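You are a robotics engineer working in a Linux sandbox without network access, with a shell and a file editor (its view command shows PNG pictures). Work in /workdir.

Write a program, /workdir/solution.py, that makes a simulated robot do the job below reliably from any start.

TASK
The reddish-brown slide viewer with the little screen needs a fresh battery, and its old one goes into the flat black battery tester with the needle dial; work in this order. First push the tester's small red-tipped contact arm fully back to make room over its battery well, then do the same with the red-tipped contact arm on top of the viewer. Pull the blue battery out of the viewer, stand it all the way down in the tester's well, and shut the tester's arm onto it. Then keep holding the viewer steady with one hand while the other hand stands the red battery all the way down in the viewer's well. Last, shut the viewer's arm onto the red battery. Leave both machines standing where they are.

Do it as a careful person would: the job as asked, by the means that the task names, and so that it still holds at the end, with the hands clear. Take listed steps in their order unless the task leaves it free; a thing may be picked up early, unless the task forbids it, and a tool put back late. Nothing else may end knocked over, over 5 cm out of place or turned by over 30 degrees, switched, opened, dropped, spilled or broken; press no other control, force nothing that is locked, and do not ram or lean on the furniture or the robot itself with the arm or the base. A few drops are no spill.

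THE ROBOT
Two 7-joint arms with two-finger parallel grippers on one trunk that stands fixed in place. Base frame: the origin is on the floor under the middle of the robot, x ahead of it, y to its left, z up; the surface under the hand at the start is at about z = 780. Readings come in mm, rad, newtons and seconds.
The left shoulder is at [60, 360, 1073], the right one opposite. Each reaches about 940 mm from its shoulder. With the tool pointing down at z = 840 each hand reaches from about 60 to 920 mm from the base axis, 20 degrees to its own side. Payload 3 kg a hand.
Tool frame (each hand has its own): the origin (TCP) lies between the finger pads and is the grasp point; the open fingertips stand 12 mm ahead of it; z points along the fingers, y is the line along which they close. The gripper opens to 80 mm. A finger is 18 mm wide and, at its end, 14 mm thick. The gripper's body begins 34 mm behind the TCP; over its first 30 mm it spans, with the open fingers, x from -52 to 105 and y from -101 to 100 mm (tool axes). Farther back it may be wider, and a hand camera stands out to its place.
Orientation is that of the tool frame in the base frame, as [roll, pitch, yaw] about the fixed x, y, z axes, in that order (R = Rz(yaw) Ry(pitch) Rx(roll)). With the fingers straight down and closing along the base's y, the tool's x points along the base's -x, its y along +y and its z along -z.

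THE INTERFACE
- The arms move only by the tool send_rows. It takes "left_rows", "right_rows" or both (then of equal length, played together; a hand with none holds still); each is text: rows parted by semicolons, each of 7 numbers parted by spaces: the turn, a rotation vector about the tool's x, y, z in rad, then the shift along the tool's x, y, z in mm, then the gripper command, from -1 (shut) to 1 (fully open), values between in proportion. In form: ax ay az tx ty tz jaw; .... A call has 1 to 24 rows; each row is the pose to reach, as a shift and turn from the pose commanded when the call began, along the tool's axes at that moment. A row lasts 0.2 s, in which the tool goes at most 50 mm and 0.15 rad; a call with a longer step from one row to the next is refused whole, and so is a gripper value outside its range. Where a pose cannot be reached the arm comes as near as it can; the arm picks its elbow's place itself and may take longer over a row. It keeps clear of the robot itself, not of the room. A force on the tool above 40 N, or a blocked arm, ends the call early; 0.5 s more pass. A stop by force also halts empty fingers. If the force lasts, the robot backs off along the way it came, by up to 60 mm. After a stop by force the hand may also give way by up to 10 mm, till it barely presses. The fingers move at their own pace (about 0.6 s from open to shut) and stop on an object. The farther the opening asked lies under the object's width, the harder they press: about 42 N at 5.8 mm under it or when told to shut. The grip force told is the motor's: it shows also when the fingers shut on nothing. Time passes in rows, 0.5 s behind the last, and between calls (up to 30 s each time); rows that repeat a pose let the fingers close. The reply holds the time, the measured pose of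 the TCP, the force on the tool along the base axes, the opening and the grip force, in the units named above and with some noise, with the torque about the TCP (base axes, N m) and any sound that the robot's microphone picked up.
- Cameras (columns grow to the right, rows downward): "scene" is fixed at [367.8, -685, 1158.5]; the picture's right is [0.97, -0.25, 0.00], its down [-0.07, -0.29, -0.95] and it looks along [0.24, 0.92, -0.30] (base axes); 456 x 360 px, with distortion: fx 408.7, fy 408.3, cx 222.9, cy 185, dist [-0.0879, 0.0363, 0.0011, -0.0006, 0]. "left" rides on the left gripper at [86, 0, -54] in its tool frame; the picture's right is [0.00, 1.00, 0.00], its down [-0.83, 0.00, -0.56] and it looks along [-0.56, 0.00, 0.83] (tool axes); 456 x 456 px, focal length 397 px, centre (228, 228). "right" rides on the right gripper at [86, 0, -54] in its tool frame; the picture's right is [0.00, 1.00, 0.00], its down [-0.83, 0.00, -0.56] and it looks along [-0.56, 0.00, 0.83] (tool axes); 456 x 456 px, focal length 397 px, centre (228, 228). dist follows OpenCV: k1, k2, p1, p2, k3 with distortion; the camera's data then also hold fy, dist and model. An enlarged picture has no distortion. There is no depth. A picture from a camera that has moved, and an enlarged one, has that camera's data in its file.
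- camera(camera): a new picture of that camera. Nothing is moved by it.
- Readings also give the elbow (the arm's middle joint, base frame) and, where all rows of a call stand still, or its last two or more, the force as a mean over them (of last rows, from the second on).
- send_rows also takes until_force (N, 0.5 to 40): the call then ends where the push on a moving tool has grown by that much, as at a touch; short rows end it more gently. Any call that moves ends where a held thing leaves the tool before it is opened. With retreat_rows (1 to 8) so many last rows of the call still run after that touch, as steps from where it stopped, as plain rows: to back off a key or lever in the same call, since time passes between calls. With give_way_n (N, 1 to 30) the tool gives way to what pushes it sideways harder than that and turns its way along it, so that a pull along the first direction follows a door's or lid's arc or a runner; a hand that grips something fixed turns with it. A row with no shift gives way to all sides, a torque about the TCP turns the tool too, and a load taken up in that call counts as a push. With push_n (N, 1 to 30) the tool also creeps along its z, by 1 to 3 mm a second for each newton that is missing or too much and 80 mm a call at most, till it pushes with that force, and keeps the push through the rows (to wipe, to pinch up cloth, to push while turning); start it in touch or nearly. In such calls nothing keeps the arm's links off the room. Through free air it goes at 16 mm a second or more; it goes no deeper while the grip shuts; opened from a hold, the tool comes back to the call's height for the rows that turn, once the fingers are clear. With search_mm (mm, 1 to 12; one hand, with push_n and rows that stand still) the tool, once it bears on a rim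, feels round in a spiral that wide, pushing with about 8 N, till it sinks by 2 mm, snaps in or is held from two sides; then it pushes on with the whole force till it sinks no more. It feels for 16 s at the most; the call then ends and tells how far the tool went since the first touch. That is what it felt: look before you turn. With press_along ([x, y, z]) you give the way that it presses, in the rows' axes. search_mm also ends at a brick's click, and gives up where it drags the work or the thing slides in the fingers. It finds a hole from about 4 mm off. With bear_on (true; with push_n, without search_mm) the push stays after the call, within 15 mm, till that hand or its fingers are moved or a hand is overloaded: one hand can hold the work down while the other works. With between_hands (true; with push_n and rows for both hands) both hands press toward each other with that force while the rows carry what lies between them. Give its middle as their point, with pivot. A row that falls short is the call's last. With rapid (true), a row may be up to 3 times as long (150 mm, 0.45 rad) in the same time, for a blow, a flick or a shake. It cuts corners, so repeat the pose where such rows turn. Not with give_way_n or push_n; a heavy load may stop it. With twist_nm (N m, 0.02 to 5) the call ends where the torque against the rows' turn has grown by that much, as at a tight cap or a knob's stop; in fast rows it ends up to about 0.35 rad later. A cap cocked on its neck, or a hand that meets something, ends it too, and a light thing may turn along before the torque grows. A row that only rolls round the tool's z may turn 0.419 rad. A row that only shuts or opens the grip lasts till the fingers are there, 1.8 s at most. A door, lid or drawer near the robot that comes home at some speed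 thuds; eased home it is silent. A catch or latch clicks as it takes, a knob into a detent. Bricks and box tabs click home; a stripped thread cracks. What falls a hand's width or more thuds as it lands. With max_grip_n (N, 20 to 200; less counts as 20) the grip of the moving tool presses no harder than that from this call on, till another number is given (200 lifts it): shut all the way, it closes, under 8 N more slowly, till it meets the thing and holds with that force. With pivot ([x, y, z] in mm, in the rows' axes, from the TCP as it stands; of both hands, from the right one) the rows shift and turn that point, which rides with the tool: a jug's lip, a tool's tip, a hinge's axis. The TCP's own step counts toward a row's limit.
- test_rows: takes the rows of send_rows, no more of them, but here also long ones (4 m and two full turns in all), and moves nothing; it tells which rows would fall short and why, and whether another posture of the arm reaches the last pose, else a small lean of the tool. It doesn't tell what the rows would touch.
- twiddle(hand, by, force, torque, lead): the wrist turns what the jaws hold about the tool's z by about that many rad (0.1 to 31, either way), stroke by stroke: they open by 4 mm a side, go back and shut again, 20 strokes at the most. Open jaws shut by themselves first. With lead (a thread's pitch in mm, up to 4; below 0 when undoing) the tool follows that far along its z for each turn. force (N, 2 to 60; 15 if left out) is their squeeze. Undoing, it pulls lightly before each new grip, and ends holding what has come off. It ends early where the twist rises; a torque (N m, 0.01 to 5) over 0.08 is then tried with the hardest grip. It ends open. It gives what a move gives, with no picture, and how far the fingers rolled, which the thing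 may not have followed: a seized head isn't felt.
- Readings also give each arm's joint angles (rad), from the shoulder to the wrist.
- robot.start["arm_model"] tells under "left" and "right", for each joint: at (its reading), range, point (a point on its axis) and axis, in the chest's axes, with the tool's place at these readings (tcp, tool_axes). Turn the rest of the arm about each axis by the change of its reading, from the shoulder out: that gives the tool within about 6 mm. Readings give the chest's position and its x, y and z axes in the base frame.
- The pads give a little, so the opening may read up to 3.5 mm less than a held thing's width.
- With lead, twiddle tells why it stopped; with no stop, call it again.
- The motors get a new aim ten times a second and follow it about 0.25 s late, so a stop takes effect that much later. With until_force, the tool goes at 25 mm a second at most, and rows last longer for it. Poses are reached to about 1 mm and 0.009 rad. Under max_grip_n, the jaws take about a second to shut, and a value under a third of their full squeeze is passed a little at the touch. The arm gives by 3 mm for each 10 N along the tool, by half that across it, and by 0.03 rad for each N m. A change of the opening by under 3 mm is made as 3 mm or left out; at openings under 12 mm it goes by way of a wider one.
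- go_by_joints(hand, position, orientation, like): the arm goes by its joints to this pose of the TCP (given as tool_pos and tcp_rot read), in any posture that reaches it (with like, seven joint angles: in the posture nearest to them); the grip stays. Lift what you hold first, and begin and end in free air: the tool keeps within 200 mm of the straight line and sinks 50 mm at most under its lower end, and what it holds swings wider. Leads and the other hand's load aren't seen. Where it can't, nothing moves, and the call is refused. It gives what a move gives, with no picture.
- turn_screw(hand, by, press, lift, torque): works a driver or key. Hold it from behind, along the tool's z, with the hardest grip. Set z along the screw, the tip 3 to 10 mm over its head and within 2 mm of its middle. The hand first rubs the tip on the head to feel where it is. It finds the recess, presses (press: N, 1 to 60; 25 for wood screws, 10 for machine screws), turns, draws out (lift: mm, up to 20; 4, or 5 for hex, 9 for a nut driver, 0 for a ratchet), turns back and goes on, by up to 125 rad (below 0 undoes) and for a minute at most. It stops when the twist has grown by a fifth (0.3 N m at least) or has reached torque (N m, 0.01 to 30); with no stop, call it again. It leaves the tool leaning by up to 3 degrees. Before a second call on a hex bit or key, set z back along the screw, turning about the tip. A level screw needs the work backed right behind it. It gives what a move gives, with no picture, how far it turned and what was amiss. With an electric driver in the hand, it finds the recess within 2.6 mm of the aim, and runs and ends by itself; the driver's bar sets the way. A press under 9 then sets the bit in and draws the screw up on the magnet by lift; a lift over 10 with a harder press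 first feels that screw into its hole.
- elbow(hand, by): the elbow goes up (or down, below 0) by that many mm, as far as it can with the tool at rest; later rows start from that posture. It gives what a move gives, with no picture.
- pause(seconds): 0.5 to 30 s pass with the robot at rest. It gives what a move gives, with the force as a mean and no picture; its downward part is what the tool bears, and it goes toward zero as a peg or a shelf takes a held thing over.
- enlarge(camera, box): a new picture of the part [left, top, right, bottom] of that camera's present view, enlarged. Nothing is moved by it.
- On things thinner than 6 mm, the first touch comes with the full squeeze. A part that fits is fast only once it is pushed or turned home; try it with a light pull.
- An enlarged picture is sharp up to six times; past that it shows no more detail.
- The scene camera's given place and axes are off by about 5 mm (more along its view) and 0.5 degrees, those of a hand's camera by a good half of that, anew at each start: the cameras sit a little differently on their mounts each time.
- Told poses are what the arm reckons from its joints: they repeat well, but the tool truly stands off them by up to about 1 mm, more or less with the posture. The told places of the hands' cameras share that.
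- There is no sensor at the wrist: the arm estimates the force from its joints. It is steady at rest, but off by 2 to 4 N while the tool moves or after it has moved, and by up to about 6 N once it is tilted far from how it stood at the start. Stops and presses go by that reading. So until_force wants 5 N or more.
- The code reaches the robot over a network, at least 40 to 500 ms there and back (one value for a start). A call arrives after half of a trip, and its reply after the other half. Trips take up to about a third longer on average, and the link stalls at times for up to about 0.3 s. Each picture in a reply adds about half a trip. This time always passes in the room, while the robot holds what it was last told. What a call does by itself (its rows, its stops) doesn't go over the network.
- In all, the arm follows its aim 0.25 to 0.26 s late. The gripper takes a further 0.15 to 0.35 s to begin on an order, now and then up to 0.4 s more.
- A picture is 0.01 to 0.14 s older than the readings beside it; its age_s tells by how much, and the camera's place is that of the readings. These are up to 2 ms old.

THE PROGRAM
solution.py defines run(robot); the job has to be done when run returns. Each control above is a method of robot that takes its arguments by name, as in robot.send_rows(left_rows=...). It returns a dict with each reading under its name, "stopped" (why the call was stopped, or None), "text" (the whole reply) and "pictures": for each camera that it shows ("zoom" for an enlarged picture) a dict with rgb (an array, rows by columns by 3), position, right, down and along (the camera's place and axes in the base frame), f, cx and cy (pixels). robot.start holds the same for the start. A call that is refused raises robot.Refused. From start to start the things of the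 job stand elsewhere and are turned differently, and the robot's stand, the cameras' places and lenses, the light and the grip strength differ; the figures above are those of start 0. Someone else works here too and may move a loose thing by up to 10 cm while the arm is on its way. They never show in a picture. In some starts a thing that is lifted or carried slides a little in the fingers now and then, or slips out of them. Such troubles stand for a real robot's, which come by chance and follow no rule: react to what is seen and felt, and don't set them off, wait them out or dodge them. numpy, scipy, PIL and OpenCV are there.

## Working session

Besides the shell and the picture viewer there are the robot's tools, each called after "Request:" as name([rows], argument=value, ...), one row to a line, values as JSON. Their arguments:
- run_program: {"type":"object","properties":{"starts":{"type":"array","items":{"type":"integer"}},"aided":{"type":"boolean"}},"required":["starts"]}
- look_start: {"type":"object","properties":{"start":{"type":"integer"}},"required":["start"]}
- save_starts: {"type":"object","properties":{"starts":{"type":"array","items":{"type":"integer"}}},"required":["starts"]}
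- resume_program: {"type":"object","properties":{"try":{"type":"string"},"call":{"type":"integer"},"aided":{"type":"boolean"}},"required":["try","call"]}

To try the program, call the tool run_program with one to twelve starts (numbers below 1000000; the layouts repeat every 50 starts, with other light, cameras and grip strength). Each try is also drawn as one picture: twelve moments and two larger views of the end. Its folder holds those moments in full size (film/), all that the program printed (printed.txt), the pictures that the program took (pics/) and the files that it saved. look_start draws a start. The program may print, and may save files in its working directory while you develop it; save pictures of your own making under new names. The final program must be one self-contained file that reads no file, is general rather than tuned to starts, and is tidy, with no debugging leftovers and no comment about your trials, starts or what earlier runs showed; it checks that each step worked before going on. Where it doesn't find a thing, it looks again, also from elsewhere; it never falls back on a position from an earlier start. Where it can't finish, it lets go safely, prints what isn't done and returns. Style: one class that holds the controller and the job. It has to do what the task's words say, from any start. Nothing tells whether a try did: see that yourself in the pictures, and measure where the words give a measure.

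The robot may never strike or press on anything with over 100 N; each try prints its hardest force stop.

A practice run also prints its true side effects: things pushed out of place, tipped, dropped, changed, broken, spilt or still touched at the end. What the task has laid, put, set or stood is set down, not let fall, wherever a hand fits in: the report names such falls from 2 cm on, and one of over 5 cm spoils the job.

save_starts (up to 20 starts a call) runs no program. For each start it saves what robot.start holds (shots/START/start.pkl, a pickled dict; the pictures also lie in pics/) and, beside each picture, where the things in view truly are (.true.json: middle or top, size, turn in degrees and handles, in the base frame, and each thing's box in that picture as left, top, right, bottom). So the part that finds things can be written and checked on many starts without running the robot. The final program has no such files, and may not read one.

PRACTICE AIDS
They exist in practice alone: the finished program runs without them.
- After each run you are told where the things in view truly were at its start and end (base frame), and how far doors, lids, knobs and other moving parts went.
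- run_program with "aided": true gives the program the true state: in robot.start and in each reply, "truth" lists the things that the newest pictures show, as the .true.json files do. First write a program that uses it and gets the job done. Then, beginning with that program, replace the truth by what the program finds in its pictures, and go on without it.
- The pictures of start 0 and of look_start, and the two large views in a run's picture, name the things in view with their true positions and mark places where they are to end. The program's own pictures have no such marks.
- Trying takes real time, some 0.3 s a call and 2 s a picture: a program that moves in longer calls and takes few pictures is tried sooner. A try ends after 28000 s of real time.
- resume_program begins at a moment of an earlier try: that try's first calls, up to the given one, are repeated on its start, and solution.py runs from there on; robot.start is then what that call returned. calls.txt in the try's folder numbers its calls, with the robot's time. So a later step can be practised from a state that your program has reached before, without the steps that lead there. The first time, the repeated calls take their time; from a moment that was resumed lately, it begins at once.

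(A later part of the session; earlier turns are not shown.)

```bash
cd /workdir && cat src/40_see.py src/50_look.py
```

```text
    # ---------------------------------------------------------------- seeing

    def view(self, hand):
        """A picture of the hand's camera, with the camera's told place and the arms that may be in its way."""
        picture = self.robot.camera(camera=hand)["pictures"][hand]
        rgb, place = picture["rgb"].astype("f4"), np.array(picture["position"])
        balls = [self.balls(side, self.joints(side)[None], self.state[side + "_gripper_width"]) for side in HANDS]
        centres, radii = np.vstack([b[0][0] for b in balls]), np.hstack([b[1] for b in balls])
        apart = (np.linalg.norm(centres - place, axis=1) > radii) & (radii > 5)
        return dict(hand=hand, rgb=rgb, logs=np.log(rgb + 10), place=place, centres=centres[apart], radii=radii[apart],
                    boxes=self.hand_boxes("left") + self.hand_boxes("right"),
                    axes=np.stack([picture[key] for key in ("right", "down", "along")], 1),
                    f=picture["f"], middle=np.array([picture["cx"], picture["cy"]]) - 0.5)

    def eye(self, view, mount=None):
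        """The camera's place and axes, corrected by how it sits on its mount."""
        mount = self.mount[view["hand"]] if mount is None else mount
        return view["place"] + view["axes"] @ mount[:3], view["axes"] @ Rotation.from_rotvec(mount[3:]).as_matrix()

    def pixels(self, view, points, mount=None):
        place, axes = self.eye(view, mount)
        local = (points - place) @ axes
        return view["middle"] + view["f"] * local[..., :2] / np.maximum(local[..., 2:], 1)

    def in_sight(self, view, points, own):
        """Which points lie in the picture with nothing before them; own names the boxes that they belong to."""
        rays = self.eye(view)[0] - points
        clear = (np.abs(self.pixels(view, points) - view["middle"]) < view["middle"] - 5).all(1)
        for owner, part, origin, axes, low, high in view["boxes"] + self.boxes():
            if not own(owner, part):
                bounds = (np.array([low, high])[:, None] - (points - origin) @ axes) / (rays @ axes + 1e-9)
                clear &= bounds.max(0).min(1) < np.maximum(bounds.min(0).max(1), 0.01)
        offsets = view["centres"] - points[:, None]
        nearest = np.clip(offsets @ rays[..., None] / (rays * rays).sum(1)[:, None, None], 0, 1) * rays[:, None]
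        return clear & (np.linalg.norm(offsets - nearest, axis=2) > 0.9 * view["radii"]).all(1)

    def scan(self, view, figure, guesses, shifts, width):
        """The guesses, best first, each shifted so that its figure lies on edges to within width mm."""
        width = max(1.2, width * view["f"] / np.linalg.norm(guesses[0][:3] - view["place"]))
        soft, scores = cv2.GaussianBlur(view["logs"], (0, 0), 0.6 * width), []
        for guess in guesses:
            lines = figure(guess)
            middles, lefts = across(self.pixels(view, lines[:, :2] + shifts[:, None, None]))
            rise = sample(soft, middles + width * lefts) - sample(soft, middles - width * lefts)
            scores.append(np.tanh((rise * lines[:, 2]).sum(-1) / 0.5).mean(1))
        order = np.argsort(-np.max(scores, 1))
        return [np.r_[guesses[i][:3] + shifts[scores[i].argmax()], guesses[i][3:]] for i in order]

    def match(self, view, lines, reach):
        """For each stroke the nearest clear edge within reach pixels: its pixel, normal, trust and greatest trust."""
        ends = self.pixels(view, lines[:, :2])
        middles, lefts = across(ends)
        steps = np.arange(-reach - 2, reach + 2.1, 0.5)
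        rgb = sum(sample(view["rgb"], (k * ends[:, :1] + (1 - k) * ends[:, 1:]) + steps[:, None] * lefts[:, None])
                  for k in (0.25, 0.5, 0.75)) / 3
        signal = (rgb / (rgb.mean(1, keepdims=True) + 10) * lines[:, None, 2]).sum(-1)
        rise = 6 * gaussian_filter1d(signal, 1.8, order=1, mode="nearest")
        before, at, after = rise[:, :-2], rise[:, 1:-1], rise[:, 2:]
        merit = np.tanh(at / 0.3) * ((at >= before) & (at > after)) * np.exp(-(steps[1:-1] / reach) ** 2 / 2)
        rows, best = np.arange(len(lines)), merit.argmax(1)
        before, at, after = before[rows, best], at[rows, best], after[rows, best]
        offsets = steps[best + 1] + np.clip(0.25 * (after - before) / (2 * at - before - after + 1e-9), -0.5, 0.5)
        worth = np.clip(np.linalg.norm(ends[:, 1] - ends[:, 0], axis=1) / 2.5, 0, 1)
        trust = worth * np.clip((at - 0.08) / 0.15, 0, 1) * (merit.max(1) > 0)
        return middles + offsets[:, None] * lefts, lefts, trust, worth

    def refine(self, view, figure, pose, prior, spread, own):
        """Fit a figure to the picture's edges. Gives its pose, how much of it shows and the share that fits."""
        shown = self.in_sight(view, figure(pose)[:, :2].mean(1), own)
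        if not shown.any():
            return dict(UNSEEN, pose=pose)
        scale = view["f"] / np.linalg.norm(pose[:3] - view["place"])

        def misfits(pose, mount=None):
            return ((self.pixels(view, figure(pose)[shown, :2].mean(1), mount) - targets) * lefts).sum(1)

        for reach in (2.0 + 1.5 * scale, 2.0 + 0.5 * scale, 2.0):
            targets, lefts, trust, worth = self.match(view, figure(pose)[shown], round(reach))
            pose = solve(misfits, trust, pose, prior, np.array(spread, float), reach / 2)
        good = trust * (np.abs(misfits(pose)) < 0.7 + 0.15 * scale)
        return dict(pose=pose, shown=worth.sum(), share=good.sum() / max(worth.sum(), 1),
                    misfits=misfits, trust=good, mask=shown)

    def sight_machine(self, view, name, near, slack=0.6):
        """Fit the marks on a machine's top to the picture, near a pose; at_well counts the well's fitting strokes."""
        coarse, fine = top_figure(name, 6), top_figure(name, 3)
        guesses = near + np.outer(np.linspace(-0.1, 0.1, 7), [0, 0, 0, 1])
        stride = 1.35 + slack / 4
        pose = self.scan(view, lambda pose: placed(coarse, pose[:3], about_z(pose[3])), guesses,
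                         stride * combinations(range(-6, 7), range(-6, 7), [0]), 0.85 * stride)[0]
        known, self.machine = self.machine, dict(self.machine, **{name: pose})
        fit = self.refine(view, lambda pose: placed(fine, pose[:3], about_z(pose[3])), pose,
                          np.r_[near[:2], TABLE, near[3]], (4, 4, slack, 0.06),
                          lambda owner, part: (owner, part) == (name, "body"))
        self.machine = known
        return dict(fit, at_well=fit["shown"] and fit["trust"] @ (fine[fit["mask"], 0, 0] > -20))

    def level(self, view, height):
        """A grid over the table at some height, the picture's colours there, and which of them it shows."""
        xs, ys = np.arange(300, 900, GRID), np.arange(-600, 520, GRID)
        grid = combinations(xs, ys, [TABLE + height]).reshape(len(xs), len(ys), 3)
        pixels = self.pixels(view, grid)
        inside = (np.abs(pixels - view["middle"]) < view["middle"]).all(-1)
        return grid, sample(view["logs"], pixels), inside

    def seek_machine(self, view, name):
        """The best fit of a machine anywhere in the picture and turned any way."""
        grid, logs, inside = self.level(view, TOP[name])
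        if not inside.any():
            return UNSEEN
        logs = (logs - np.median(logs[inside], axis=0)) * inside[..., None]
        slopes = np.array(np.gradient(cv2.GaussianBlur(logs.mean(-1), (0, 0), 0.8)), "f4")
        slopes /= np.hypot(*slopes) + 0.08
        middle, yaws, scores = np.array([-35, -22, TOP[name]]), np.radians(np.arange(-180, 180, 4)), []
        marks = placed(top_figure(name, 2), -middle, np.eye(3))
        for yaw in yaws:
            lines = placed(marks, 0, about_z(yaw))
            middles, rights = across(lines[:, :2, :2] / GRID)
            kernel = np.zeros((71, 71, 2), "f4")
            np.add.at(kernel, tuple(np.rint(middles + 35).astype(int).T), -rights * lines[:, 2, :1])
            scores.append(sum(cv2.filter2D(slopes[k], -1, kernel[..., k]) for k in (0, 1)))
        scores, fits = np.array(scores) * (cv2.GaussianBlur(logs @ PAINT[name], (0, 0), 2) > 0.25), []
        for _ in range(4):
            turn, row, column = np.unravel_index(scores.argmax(), scores.shape)
            scores[:, max(row - 4, 0):row + 5, max(column - 4, 0):column + 5] = -np.inf
            pose = np.r_[grid[row, column] - about_z(yaws[turn]) @ middle, yaws[turn]]
            fits.append(self.sight_machine(view, name, pose, 4))
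        fits = [fit for fit in fits if fit["at_well"] > 8]
        return max(fits, key=lambda fit: fit["share"] * min(fit["shown"], 40), default=UNSEEN)

    def fit_mount(self, hand, name, fits):
        """Find how the camera sits on its mount from fits of one machine in pictures from all round."""
        def misfits(values):
            return np.concatenate([fit["misfits"](np.r_[values[:2], TABLE, values[2]], values[3:]) for fit in fits])

        prior = np.r_[fits[0]["pose"][[0, 1, 3]], np.zeros(6)]
        values, spread = prior, np.array([10, 10, 0.1, 3, 3, 4, 0.006, 0.006, 0.006])
        for tolerance in (50, 3, 1):
            values = solve(misfits, np.concatenate([fit["trust"] for fit in fits]), values, prior, spread, tolerance)
        self.machine[name], self.mount[hand] = np.r_[values[:2], TABLE, values[2]], values[3:]

    def sight_arm(self, view, name):
        """Fit the red tip of a machine's contact arm to the picture; the pose's last value is the arm's angle."""
        origin, axes = self.frame(name)

        def corners(pose):
            return pose[:3] + TIP_CORNERS @ arm_axes(pose[3]) @ axes.T

        def outline(pose):
            hull = cv2.convexHull(self.pixels(view, corners(pose)).astype("f4"), clockwise=True, returnPoints=False)
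            return np.append(hull, hull[0])

        guesses = [np.r_[origin + axes @ hinge(name), angle] for angle in np.radians(np.arange(-2, 104, 1.5))]
        pose = self.scan(view, lambda pose: strokes(corners(pose)[outline(pose)], TINT["red"], 2), guesses,
                         np.zeros((1, 3)), 0.7)[0]
        lines = strokes(TIP_CORNERS[outline(pose)], TINT["red"], 2)
        fit = self.refine(view, lambda pose: placed(lines, pose[:3], axes @ arm_axes(pose[3]).T), pose, pose,
                          (0.1, 0.1, 0.1, 0.1), lambda owner, part: (owner, part) == (name, "arm"))
        tips = self.pixels(view, np.array([corners(fit["pose"] + [0, 0, 0, turn]).mean(0) for turn in (0, 0.05)]))
        return dict(fit, telling=np.linalg.norm(tips[1] - tips[0]))

    def sight_cell(self, view, colour, guesses, shifts, spread, owner=None, tries=1):
        """Fit a battery to the picture, starting from the likeliest of the guesses and shifts."""
        eye = self.eye(view)[0]

        def figure(pose):
            return cell_figure(colour, pose, eye)

        def own(whose, part):
            return part == "cell" and whose in (colour, owner)

        poses = self.scan(view, figure, guesses, shifts, 1.2)[:tries]
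        return max((self.refine(view, figure, pose, pose, spread, own) for pose in poses), key=lambda fit: fit["share"])

    def sight_loose(self, view, colour, near):
        """Fit a battery that stands or lies close to a pose."""
        steps, lying = np.arange(-12, 12.1, 1.5), near[4] > 1
        guesses = near + np.outer(np.linspace(-0.3, 0.3, 7) if lying else [0], [0, 0, 0, 1, 0])
        return self.sight_cell(view, colour, guesses, combinations(steps, steps, [0]), (4, 4, 0.5, 0.1 * lying, 0))

    def sight_in_well(self, view, colour, name):
        steps = np.arange(-2, 2.1, 1)
        return self.sight_cell(view, colour, [cell_pose(self.frame(name)[0] + FLOOR[name] * UP, UP)],
                               combinations(steps, steps, [0]), (1, 1, 0.5, 0, 0), name)

    def sight_load(self, view, colour):
        """Fit the battery in the camera's own hand, where it may have slid and turned between the fingers."""
        tcp, turn = self.tool(view["hand"])
        foot, axis = np.array(self.carried[view["hand"]]) @ turn.T
        ahead = np.cross(turn[:, 1], UP)
        heading, tilt, guesses = np.arctan2(ahead[1], ahead[0]), np.arctan2(axis @ ahead, axis[2]), []
        for angle in np.linspace(-0.5, 0.5, 21):
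            middle = Rotation.from_rotvec(angle * turn[:, 1]).apply(foot + axis * CELL_LENGTH / 2)
            guesses.append(np.r_[tcp + middle, heading, tilt + angle])
        steps, axes = np.arange(-2, 2.1, 1), [ahead, UP, turn[:, 1]]
        shifts = combinations(steps, steps, steps) @ axes
        kept = self.sight_cell(view, colour, guesses[10:11], shifts, (1, 1, 1, 0, 0.001), view["hand"])
        shifts = combinations(np.arange(-9, 9.1, 1.2), np.arange(-12, 6.1, 1.5), steps[1:-1]) @ axes
        slid = self.sight_cell(view, colour, guesses, shifts, (3, 3, 3, 0, 0.1), view["hand"], tries=8)
        return slid if (slid["share"] - kept["share"]) * slid["shown"] > 6 else kept

    def support(self, place):
        """The height above the table of what lies beneath a place."""
        for name in self.machine:
            origin, axes = self.frame(name)
            local = ((place - origin) @ axes)[:2]
            if (local > BODY[name][0][:2]).all() and (local < BODY[name][1][:2]).all():
                return TOP[name]
        return 0.0

    def patches(self, view, tint, height, count):
        """The places at some height where small patches stand out most by a tint."""
        grid, logs, inside = self.level(view, height)
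        raised = cv2.morphologyEx(cv2.GaussianBlur(logs @ tint, (0, 0), 1), cv2.MORPH_TOPHAT, np.ones((19, 19)))
        amount, spots = cv2.GaussianBlur(np.clip(raised - 0.1, 0, 0.5), (0, 0), 2.5) * inside, []
        while amount.max() > 0.04 and len(spots) < count:
            spots.append(grid.reshape(-1, 3)[amount.argmax()])
            amount[np.linalg.norm(grid - spots[-1], axis=-1) < 28] = 0
        return spots

    def vividness(self, view, colour, pose):
        """By how much the near side of a battery's label outdoes its silver head in the colour's tint."""
        foot, axis = cell_ends(pose)
        near = np.cross(axis, np.cross(self.eye(view)[0] - foot, axis))
        label = foot + CELL_RADIUS * near / np.linalg.norm(near) + np.outer(np.arange(8, 34, 2), axis)
        tints = sample(view["logs"], self.pixels(view, np.vstack([label, foot + GRIP_HEIGHT * axis]))) @ TINT[colour]
        return np.percentile(tints[:-1], 70) - tints[-1]

    def seek_cell(self, view, colour):
        """The best fit of a battery that stands or lies anywhere on the table or on a machine."""
        eye, fits = self.eye(view)[0], []
        shifts = combinations(range(-15, 16, 2), range(-15, 16, 2), [0])
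        labels, caps = self.patches(view, TINT[colour], 18, 8), self.patches(view, SILVER, CAP, 8)
        for number, spot in enumerate(labels + caps):
            for height in (0, *TOP.values()):
                x, y, z = spot + (eye - spot) * height / (eye - spot)[2]
                if self.support(np.array([x, y, z])) == height:
                    standing = [np.array([x, y, TABLE + height + CELL_LENGTH / 2, 0, 0])]
                    lying = [np.array([x, y, TABLE + height + CELL_RADIUS, heading, np.pi / 2])
                             for heading in np.radians(np.arange(0, 360, 12))]
                    fits += [self.sight_cell(view, colour, guesses, shifts, (4, 4, 1.5, turn, 0))
                             for guesses, turn in ((standing, 0), (lying, 0.1))[:1 + (number < len(labels))]]
        fits = [fit for fit in fits if self.vividness(view, colour, fit["pose"]) > VIVID[colour]]
        return max(fits, key=lambda fit: fit["share"] * min(fit["shown"], 35), default=UNSEEN)

    # ---------------------------------------------------------------- looking

    def face(self, name, lean, hands=HANDS):
        """Point a hand and its camera at a machine from a little way off. Gives the hand, or None."""
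        origin, axes = self.frame(name)
        heading, extra = self.random.uniform((0, -0.4), (2 * np.pi, 0.4), (100, 2)).T
        turns = attitude(heading, lean + extra, 0)
        places = origin + axes @ [-25, -8, TOP[name]] - 130 * turns[:, :, 2]
        ways = [way for hand in hands for way in self.feasible(
            hand, turns, places[:, None], 25 * np.abs(extra), lambda owner, part: False, 0.1, 80)]
        return next((way["hand"] for way in cheapest(self.nearby(ways))[:4] if self.take_up(way)), None)

    def overlook(self, hand, x, y):
        """Hold the hand's camera high above a place on the table, looking straight down."""
        swivel = np.linspace(-1.5, 1.5, 7)
        turns = attitude(np.pi + swivel, CAMERA_TILT, np.pi)
        places = np.array([x, y, TABLE + 480]) - turns @ CAMERA_PLACE
        ways = self.feasible(hand, turns, places[:, None], 18 * np.abs(swivel), lambda owner, part: False, 0, 80)
        return any(self.take_up(way) for way in ways[:2])

    def looks(self):
        """Pictures from where the hands are, from over each open and empty well, and from high above the table."""
        self.let_go()
        yield from map(self.view, HANDS)
        for name in list(self.machine):
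            hand = self.is_open(name) and not self.loaded[name] and self.face(name, 0.2)
            if hand:
                yield self.view(hand)
        for hand, x, y in LOOKOUTS:
            if self.overlook(hand, x, y):
                yield self.view(hand)

    def find_machines(self, *names):
        missing = list(names)
        for view in self.looks():
            for name in missing.copy():
                fit = self.seek_machine(view, name)
                if trusted(fit, 40, 0.75):
                    self.machine[name] = np.r_[fit["pose"][:2], TABLE, fit["pose"][3]]
                    missing.remove(name)
            if not missing:
                return
        raise RuntimeError(f"the {missing[0]} is nowhere to be seen")

    def find_cell(self, colour):
        for view in self.looks():
            for name in self.machine:
                if self.is_open(name) and not self.loaded[name] and self.in_well(view, colour, name):
                    self.loaded[name] = colour
                    return
            fit = self.seek_cell(view, colour)
            if trusted(fit, 30, 0.62):
                self.loose[colour] = fit["pose"]
                return
        raise RuntimeError(f"the {colour} battery is nowhere to be seen")

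    def calibrate(self, hand):
        """Roll the hand above a machine and work out from three pictures how its camera is mounted."""
        low, high = self.chain[hand]["low"][6], self.chain[hand]["high"][6]
        for name in ("tester", "tester", "viewer", "viewer"):
            if self.face(name, 0, [hand]):
                posture, fits = self.joints(hand), []
                rolls = (low + high) / 2 + np.array([-1.9, 0, 1.9])
                for roll in rolls if posture[6] < rolls[1] else rolls[::-1]:
                    way = np.r_[posture[:6], roll]
                    if self.go(hand, way) or self.park(OTHER[hand]) and self.go(hand, way):
                        fits.append(self.sight_machine(self.view(hand), name, self.machine[name], 4))
                if sum(trusted(fit, 40) for fit in fits) == 3:
                    return self.fit_mount(hand, name, fits)
                self.find_machines(name)
        raise RuntimeError(f"the {hand} camera gets no clear view of either machine")

    def check_machine(self, view, name):
        """Correct the machine's pose by the picture. False if it has moved so that plans have to be made anew."""
        known = self.machine[name]
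        way = self.eye(view)[0] - known[:3] - TOP[name] * UP
        if way[2] < 0.45 * np.linalg.norm(way):
            return True
        fit = self.sight_machine(view, name, known)
        if fit["shown"] < 20:
            return True
        if not trusted(fit, 20):
            self.find_machines(name)
            return False
        self.machine[name] = fit["pose"]
        return np.linalg.norm(fit["pose"][:2] - known[:2]) < 8 and abs(fit["pose"][3] - known[3]) < 0.08

    def check_arm(self, hand, name):
        """Read the contact arm's angle from a picture that shows it well."""
        for _ in range(4):
            view = self.view(hand)
            if self.check_machine(view, name):
                fit = self.sight_arm(view, name)
                if trusted(fit, 10, 0.45) and fit["telling"] > 2.5:
                    self.angle[name] = fit["pose"][3]
                    return
            self.let_go()
            hand = self.face(name, 0.5) or hand
        raise RuntimeError(f"the {name}'s contact arm can't be made out")

    def check_load(self, view, colour, tilt=0.05):
        """Correct the carried battery's place in the hand by the picture. True if it is there and upright."""
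        hand = view["hand"]
        if not self.carried[hand]:
            return False
        fit = self.sight_load(view, colour)
        tcp, turn = self.tool(hand)
        if trusted(fit, 35, 0.45):
            foot, axis = cell_ends(fit["pose"])
            self.carried[hand] = ((foot - tcp) @ turn, axis @ turn)
        return turn[2] @ self.carried[hand][1] > np.cos(tilt)

    def in_well(self, view, colour, name):
        return trusted(self.sight_in_well(view, colour, name), 12, 0.45)

    def is_open(self, name):
        return self.angle[name] > ARM_OPEN - 0.045

    def is_shut(self, name):
        return self.angle[name] < ARM_SHUT + 0.04
```

```bash
cd /workdir && cat src/60_job.py src/90_run.py; ./mk.sh dev/aid.py
```

```text
    # ---------------------------------------------------------------- the job

    def engage(self, name, ways_for, gap, steady=True):
        """Bring a hand to the start of one of the ways, with the other one holding the machine steady, or None."""
        if not (steady and self.still_held()):
            self.let_go()
        way, hold = self.pair_up(name, ways_for) if steady else (next(iter(cheapest(ways_for(2))), None), None)
        if hold is not self.holding:
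            self.let_go()
        if way and self.carried[way["hand"]] and hold is not self.holding:
            self.take_up(way)
            if not self.carrier():
                return None
        if way and (hold is self.holding or self.hold(hold)):
            if not self.carried[way["hand"]]:
                self.set_jaw(way["hand"], gap)
            if np.linalg.norm(self.joints(way["hand"]) - way["joints"]) < 0.05 or self.take_up(way):
                return way
        self.let_go()
        return None

    def swing(self, name, opening):
        """Push the machine's contact arm fully back, or shut it onto the battery, harder with each attempt."""
        presses = 0
        for _ in range(8):
            way = self.engage(name, lambda effort: self.ways_to_swing(name, opening, effort), 0)
            if not (way and self.check_machine(self.view(way["hand"]), name)):
                continue
            hand, (origin, axes) = way["hand"], self.frame(name)
            path = origin + (self.opening_path if opening else self.shutting_path)(name, axes.T @ way["turn"]) @ axes.T
            onward = axes @ (arm_axes(ARM_OPEN)[2] if opening else -UP)
            depth, force = (2 * presses, 8) if opening else (8 + 3 * presses, 14 + 7 * presses)
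            if self.follow(hand, path[1:-1], step=[30, 6] + [9] * 8):
                self.follow(hand, [path[-1] + depth * onward], step=2, until_force=force)
                presses = min(presses + 1, 2)
            back = self.aim[hand][0] - 10 * onward
            self.follow(hand, [back, back + (20 if opening else 40) * UP - 25 * way["turn"][:, 2]], step=[10, 30])
            self.angle[name] = ARM_OPEN if opening else ARM_SHUT
            self.check_arm(hand, name)
            if (self.is_open if opening else self.is_shut)(name):
                self.angle[name] = ARM_OPEN if opening else ARM_SHUT
                return
        raise RuntimeError(f"the {name}'s contact arm would not {'open' if opening else 'shut'}")

    def grasp(self, hand, pose, height):
        """Close the fingers on the battery at a pose and lift it to a height."""
        self.set_jaw(hand, 0)
        (tcp, turn), width = self.tool(hand), self.state[hand + "_gripper_width"]
        if width > 1.5 * CELL_RADIUS:
            squared = np.array([1, 0, 1] if width < 3 * CELL_RADIUS else [0, 1, 0]) * (cell_ends(pose)[1] @ turn)
            axis = squared / np.linalg.norm(squared)
            self.carried[hand] = ((pose[:3] - tcp) @ turn * [1, 0, 1] - axis * CELL_LENGTH / 2, axis)
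        if not self.rise(hand, height):
            self.rise(hand, height)

    def release(self, hand, gap, height):
        self.carried[hand] = None
        self.set_jaw(hand, gap)
        self.rise(hand, height)

    def pull(self, source, name):
        """Take the battery out of one machine's well, with a grip that suits the named machine too."""
        onward = self.ways_at_well(name, 2)
        way = self.engage(source, lambda effort: favour(self.ways_at_well(source, effort), onward), CELL_GAP)
        if way and self.check_machine(self.view(way["hand"]), source):
            hand, foot = way["hand"], self.frame(source)[0] + FLOOR[source] * UP
            place = foot - grip_offset(way["turn"])
            self.follow(hand, [place + 70 * UP, place + 30 * UP], step=25)
            if self.follow(hand, [place], step=5, until_force=10):
                self.grasp(hand, cell_pose(foot, UP), way["path"][0, 2])
            else:
                self.rise(hand, way["path"][0, 2])
            self.loaded[source] = None

    def pick(self, colour, name):
        """Take up a loose battery, with a grip that suits the named machine, watching it on the way down."""
        self.let_go()
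        pose, ways = self.loose[colour], self.ways_to_pick(colour, 1) or self.ways_to_pick(colour, 4)
        if pose[4] < 1:
            goal, _ = self.pair_up(name, lambda effort: favour(self.ways_at_well(name, effort), ways))
            ways = favour(ways, [goal] if goal else [])
        if not ways:
            self.loose.pop(colour)
            return
        way = cheapest(ways)[0]
        hand, height = way["hand"], way["path"][0, 2]
        self.set_jaw(hand, way["gap"])
        if not self.take_up(way):
            return
        for above in (32, 0, None):
            fit = self.sight_loose(self.view(hand), colour, self.loose[colour])
            if not trusted(fit, 20, 0.4):
                self.loose.pop(colour)
                break
            self.loose[colour] = fit["pose"]
            place = way["path"][-1] + fit["pose"][:3] - pose[:3]
            if np.linalg.norm(fit["pose"][:3] - pose[:3]) > 12 or abs(fit["pose"][3] - pose[3]) > 0.15:
                break
            if above is None:
                if np.linalg.norm(place - self.tool(hand)[0]) < 5:
                    return self.grasp(hand, self.loose.pop(colour), height)
            elif not self.follow(hand, [place + above * UP], step=5, until_force=10):
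                break
        self.rise(hand, height)

    def set_down(self, hand, colour):
        """Put the carried battery on a free patch of the table."""
        self.let_go()
        for _ in range(5):
            way = next(iter(self.ways_to_set_down(hand)), None) if self.carried[hand] else None
            if not (way and self.take_up(way) and self.carried[hand]):
                continue
            if way["lying"] or self.check_load(self.view(hand), colour, 0.12):
                (place, turn), (foot, axis) = self.aim[hand], self.carried[hand]
                lowest = place[2] + turn[2] @ foot - TABLE - CELL_RADIUS * way["lying"]
                self.follow(hand, place - np.outer([lowest - 8, lowest + 5], UP), step=[5, 2], until_force=7)
                pose = cell_pose(self.tool(hand)[0] + turn @ foot, turn @ axis)
                pose[[2, 4]] = (TABLE + CELL_RADIUS, np.pi / 2) if way["lying"] else (TABLE + CELL_LENGTH / 2, 0)
                self.loose[colour] = pose
                return self.release(hand, self.state[hand + "_gripper_width"] + 22, place[2])

    def lower(self, hand, colour, name):
        """Stand the carried battery all the way down in the well beneath it and let go; on the rim, try aside."""
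        height, depth = self.aim[hand][0][2], TOP[name] - FLOOR[name]

        def seat():
            origin, axes = self.frame(name)
            foot, axis = self.carried[hand]
            return origin + axes @ nudge + (FLOOR[name] + 10) * UP - self.aim[hand][1] @ (foot + 10 * axis)

        for nudge in NUDGES:
            view = self.view(hand)
            if not (self.check_machine(view, name) and self.check_load(view, colour)):
                return False
            place = seat()
            above = self.follow(hand, place + np.outer([78, depth + 6], UP), step=5, until_force=8)
            if above and self.check_load(self.view(hand), colour) and (name == "tester" or self.still_held()):
                if np.linalg.norm(seat() - place) > 1.2:
                    place = seat()
                self.follow(hand, place + np.outer([depth + 4, depth - 4, 4, -4], UP), step=[3, 2, 5, 2], until_force=7)
                if self.carried[hand] and self.tool(hand)[0][2] < place[2] + 6:
                    self.release(hand, CELL_GAP, height)
                    return True
            self.rise(hand, height)
            if name == "viewer" and not self.still_held():
                return False
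        return False

    def insert(self, hand, colour, name):
        """Stand the carried battery in the machine's well; if that fails, on the table, to be gripped afresh."""
        for _ in range(4):
            if not self.carried[hand]:
                return False
            way = self.engage(name, lambda effort: self.ways_at_well(name, effort), 0, name == "viewer")
            if way and self.lower(hand, colour, name):
                view, self.loaded[name] = self.view(hand), colour
                if not (self.check_machine(view, name) and self.in_well(view, colour, name)):
                    self.loaded[name] = None
                    self.find_cell(colour)
                return self.loaded[name] == colour
        self.set_down(hand, colour)
        if not self.carrier():
            self.check_arm(hand, name)
            if not self.is_open(name):
                self.swing(name, True)
        return False

    def bring(self, colour, name):
        """Get a battery from wherever it is into the machine's well."""
        for _ in range(20):
            source = next((source for source in self.loaded if self.loaded[source] == colour), None)
            if self.carrier():
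                if self.insert(self.carrier(), colour, name):
                    return
            elif source:
                self.pull(source, name)
            elif colour in self.loose:
                self.pick(colour, name)
            else:
                self.find_cell(colour)
        raise RuntimeError(f"the {colour} battery would not go into the {name}")

    def survey(self):
        self.find_machines("viewer", "tester")
        self.find_cell("red")
        for hand in HANDS:
            self.calibrate(hand)
        for _ in range(3):
            hand = self.face("viewer", 0)
            if hand and self.check_machine(self.view(hand), "viewer"):
                break

    def stand_clear(self, colour):
        """Put down what is still carried and take both hands away."""
        self.let_go()
        if self.carrier():
            self.set_down(self.carrier(), colour)
        for hand in sorted(HANDS, key=lambda hand: -self.tool(hand)[0][2]):
            self.park(hand)

    def work(self):
        steps = [("find the machines and the red battery", self.survey),
                 ("push the tester's contact arm back", lambda: self.swing("tester", True)),
                 ("push the viewer's contact arm back", lambda: self.swing("viewer", True)),
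                 ("move the blue battery into the tester", lambda: self.bring("blue", "tester")),
                 ("shut the tester's contact arm", lambda: self.swing("tester", False)),
                 ("stand the red battery in the viewer", lambda: self.bring("red", "viewer")),
                 ("shut the viewer's contact arm", lambda: self.swing("viewer", False))]
        try:
            while steps:
                steps[0][1]()
                steps.pop(0)
        except (RuntimeError, self.robot.Refused) as trouble:
            print(f"Stopped: {trouble}. Not done: {'; '.join(words for words, _ in steps)}.")
        self.stand_clear("red" if self.loaded["tester"] else "blue")


def run(robot):
    BatterySwap(robot).work()
```

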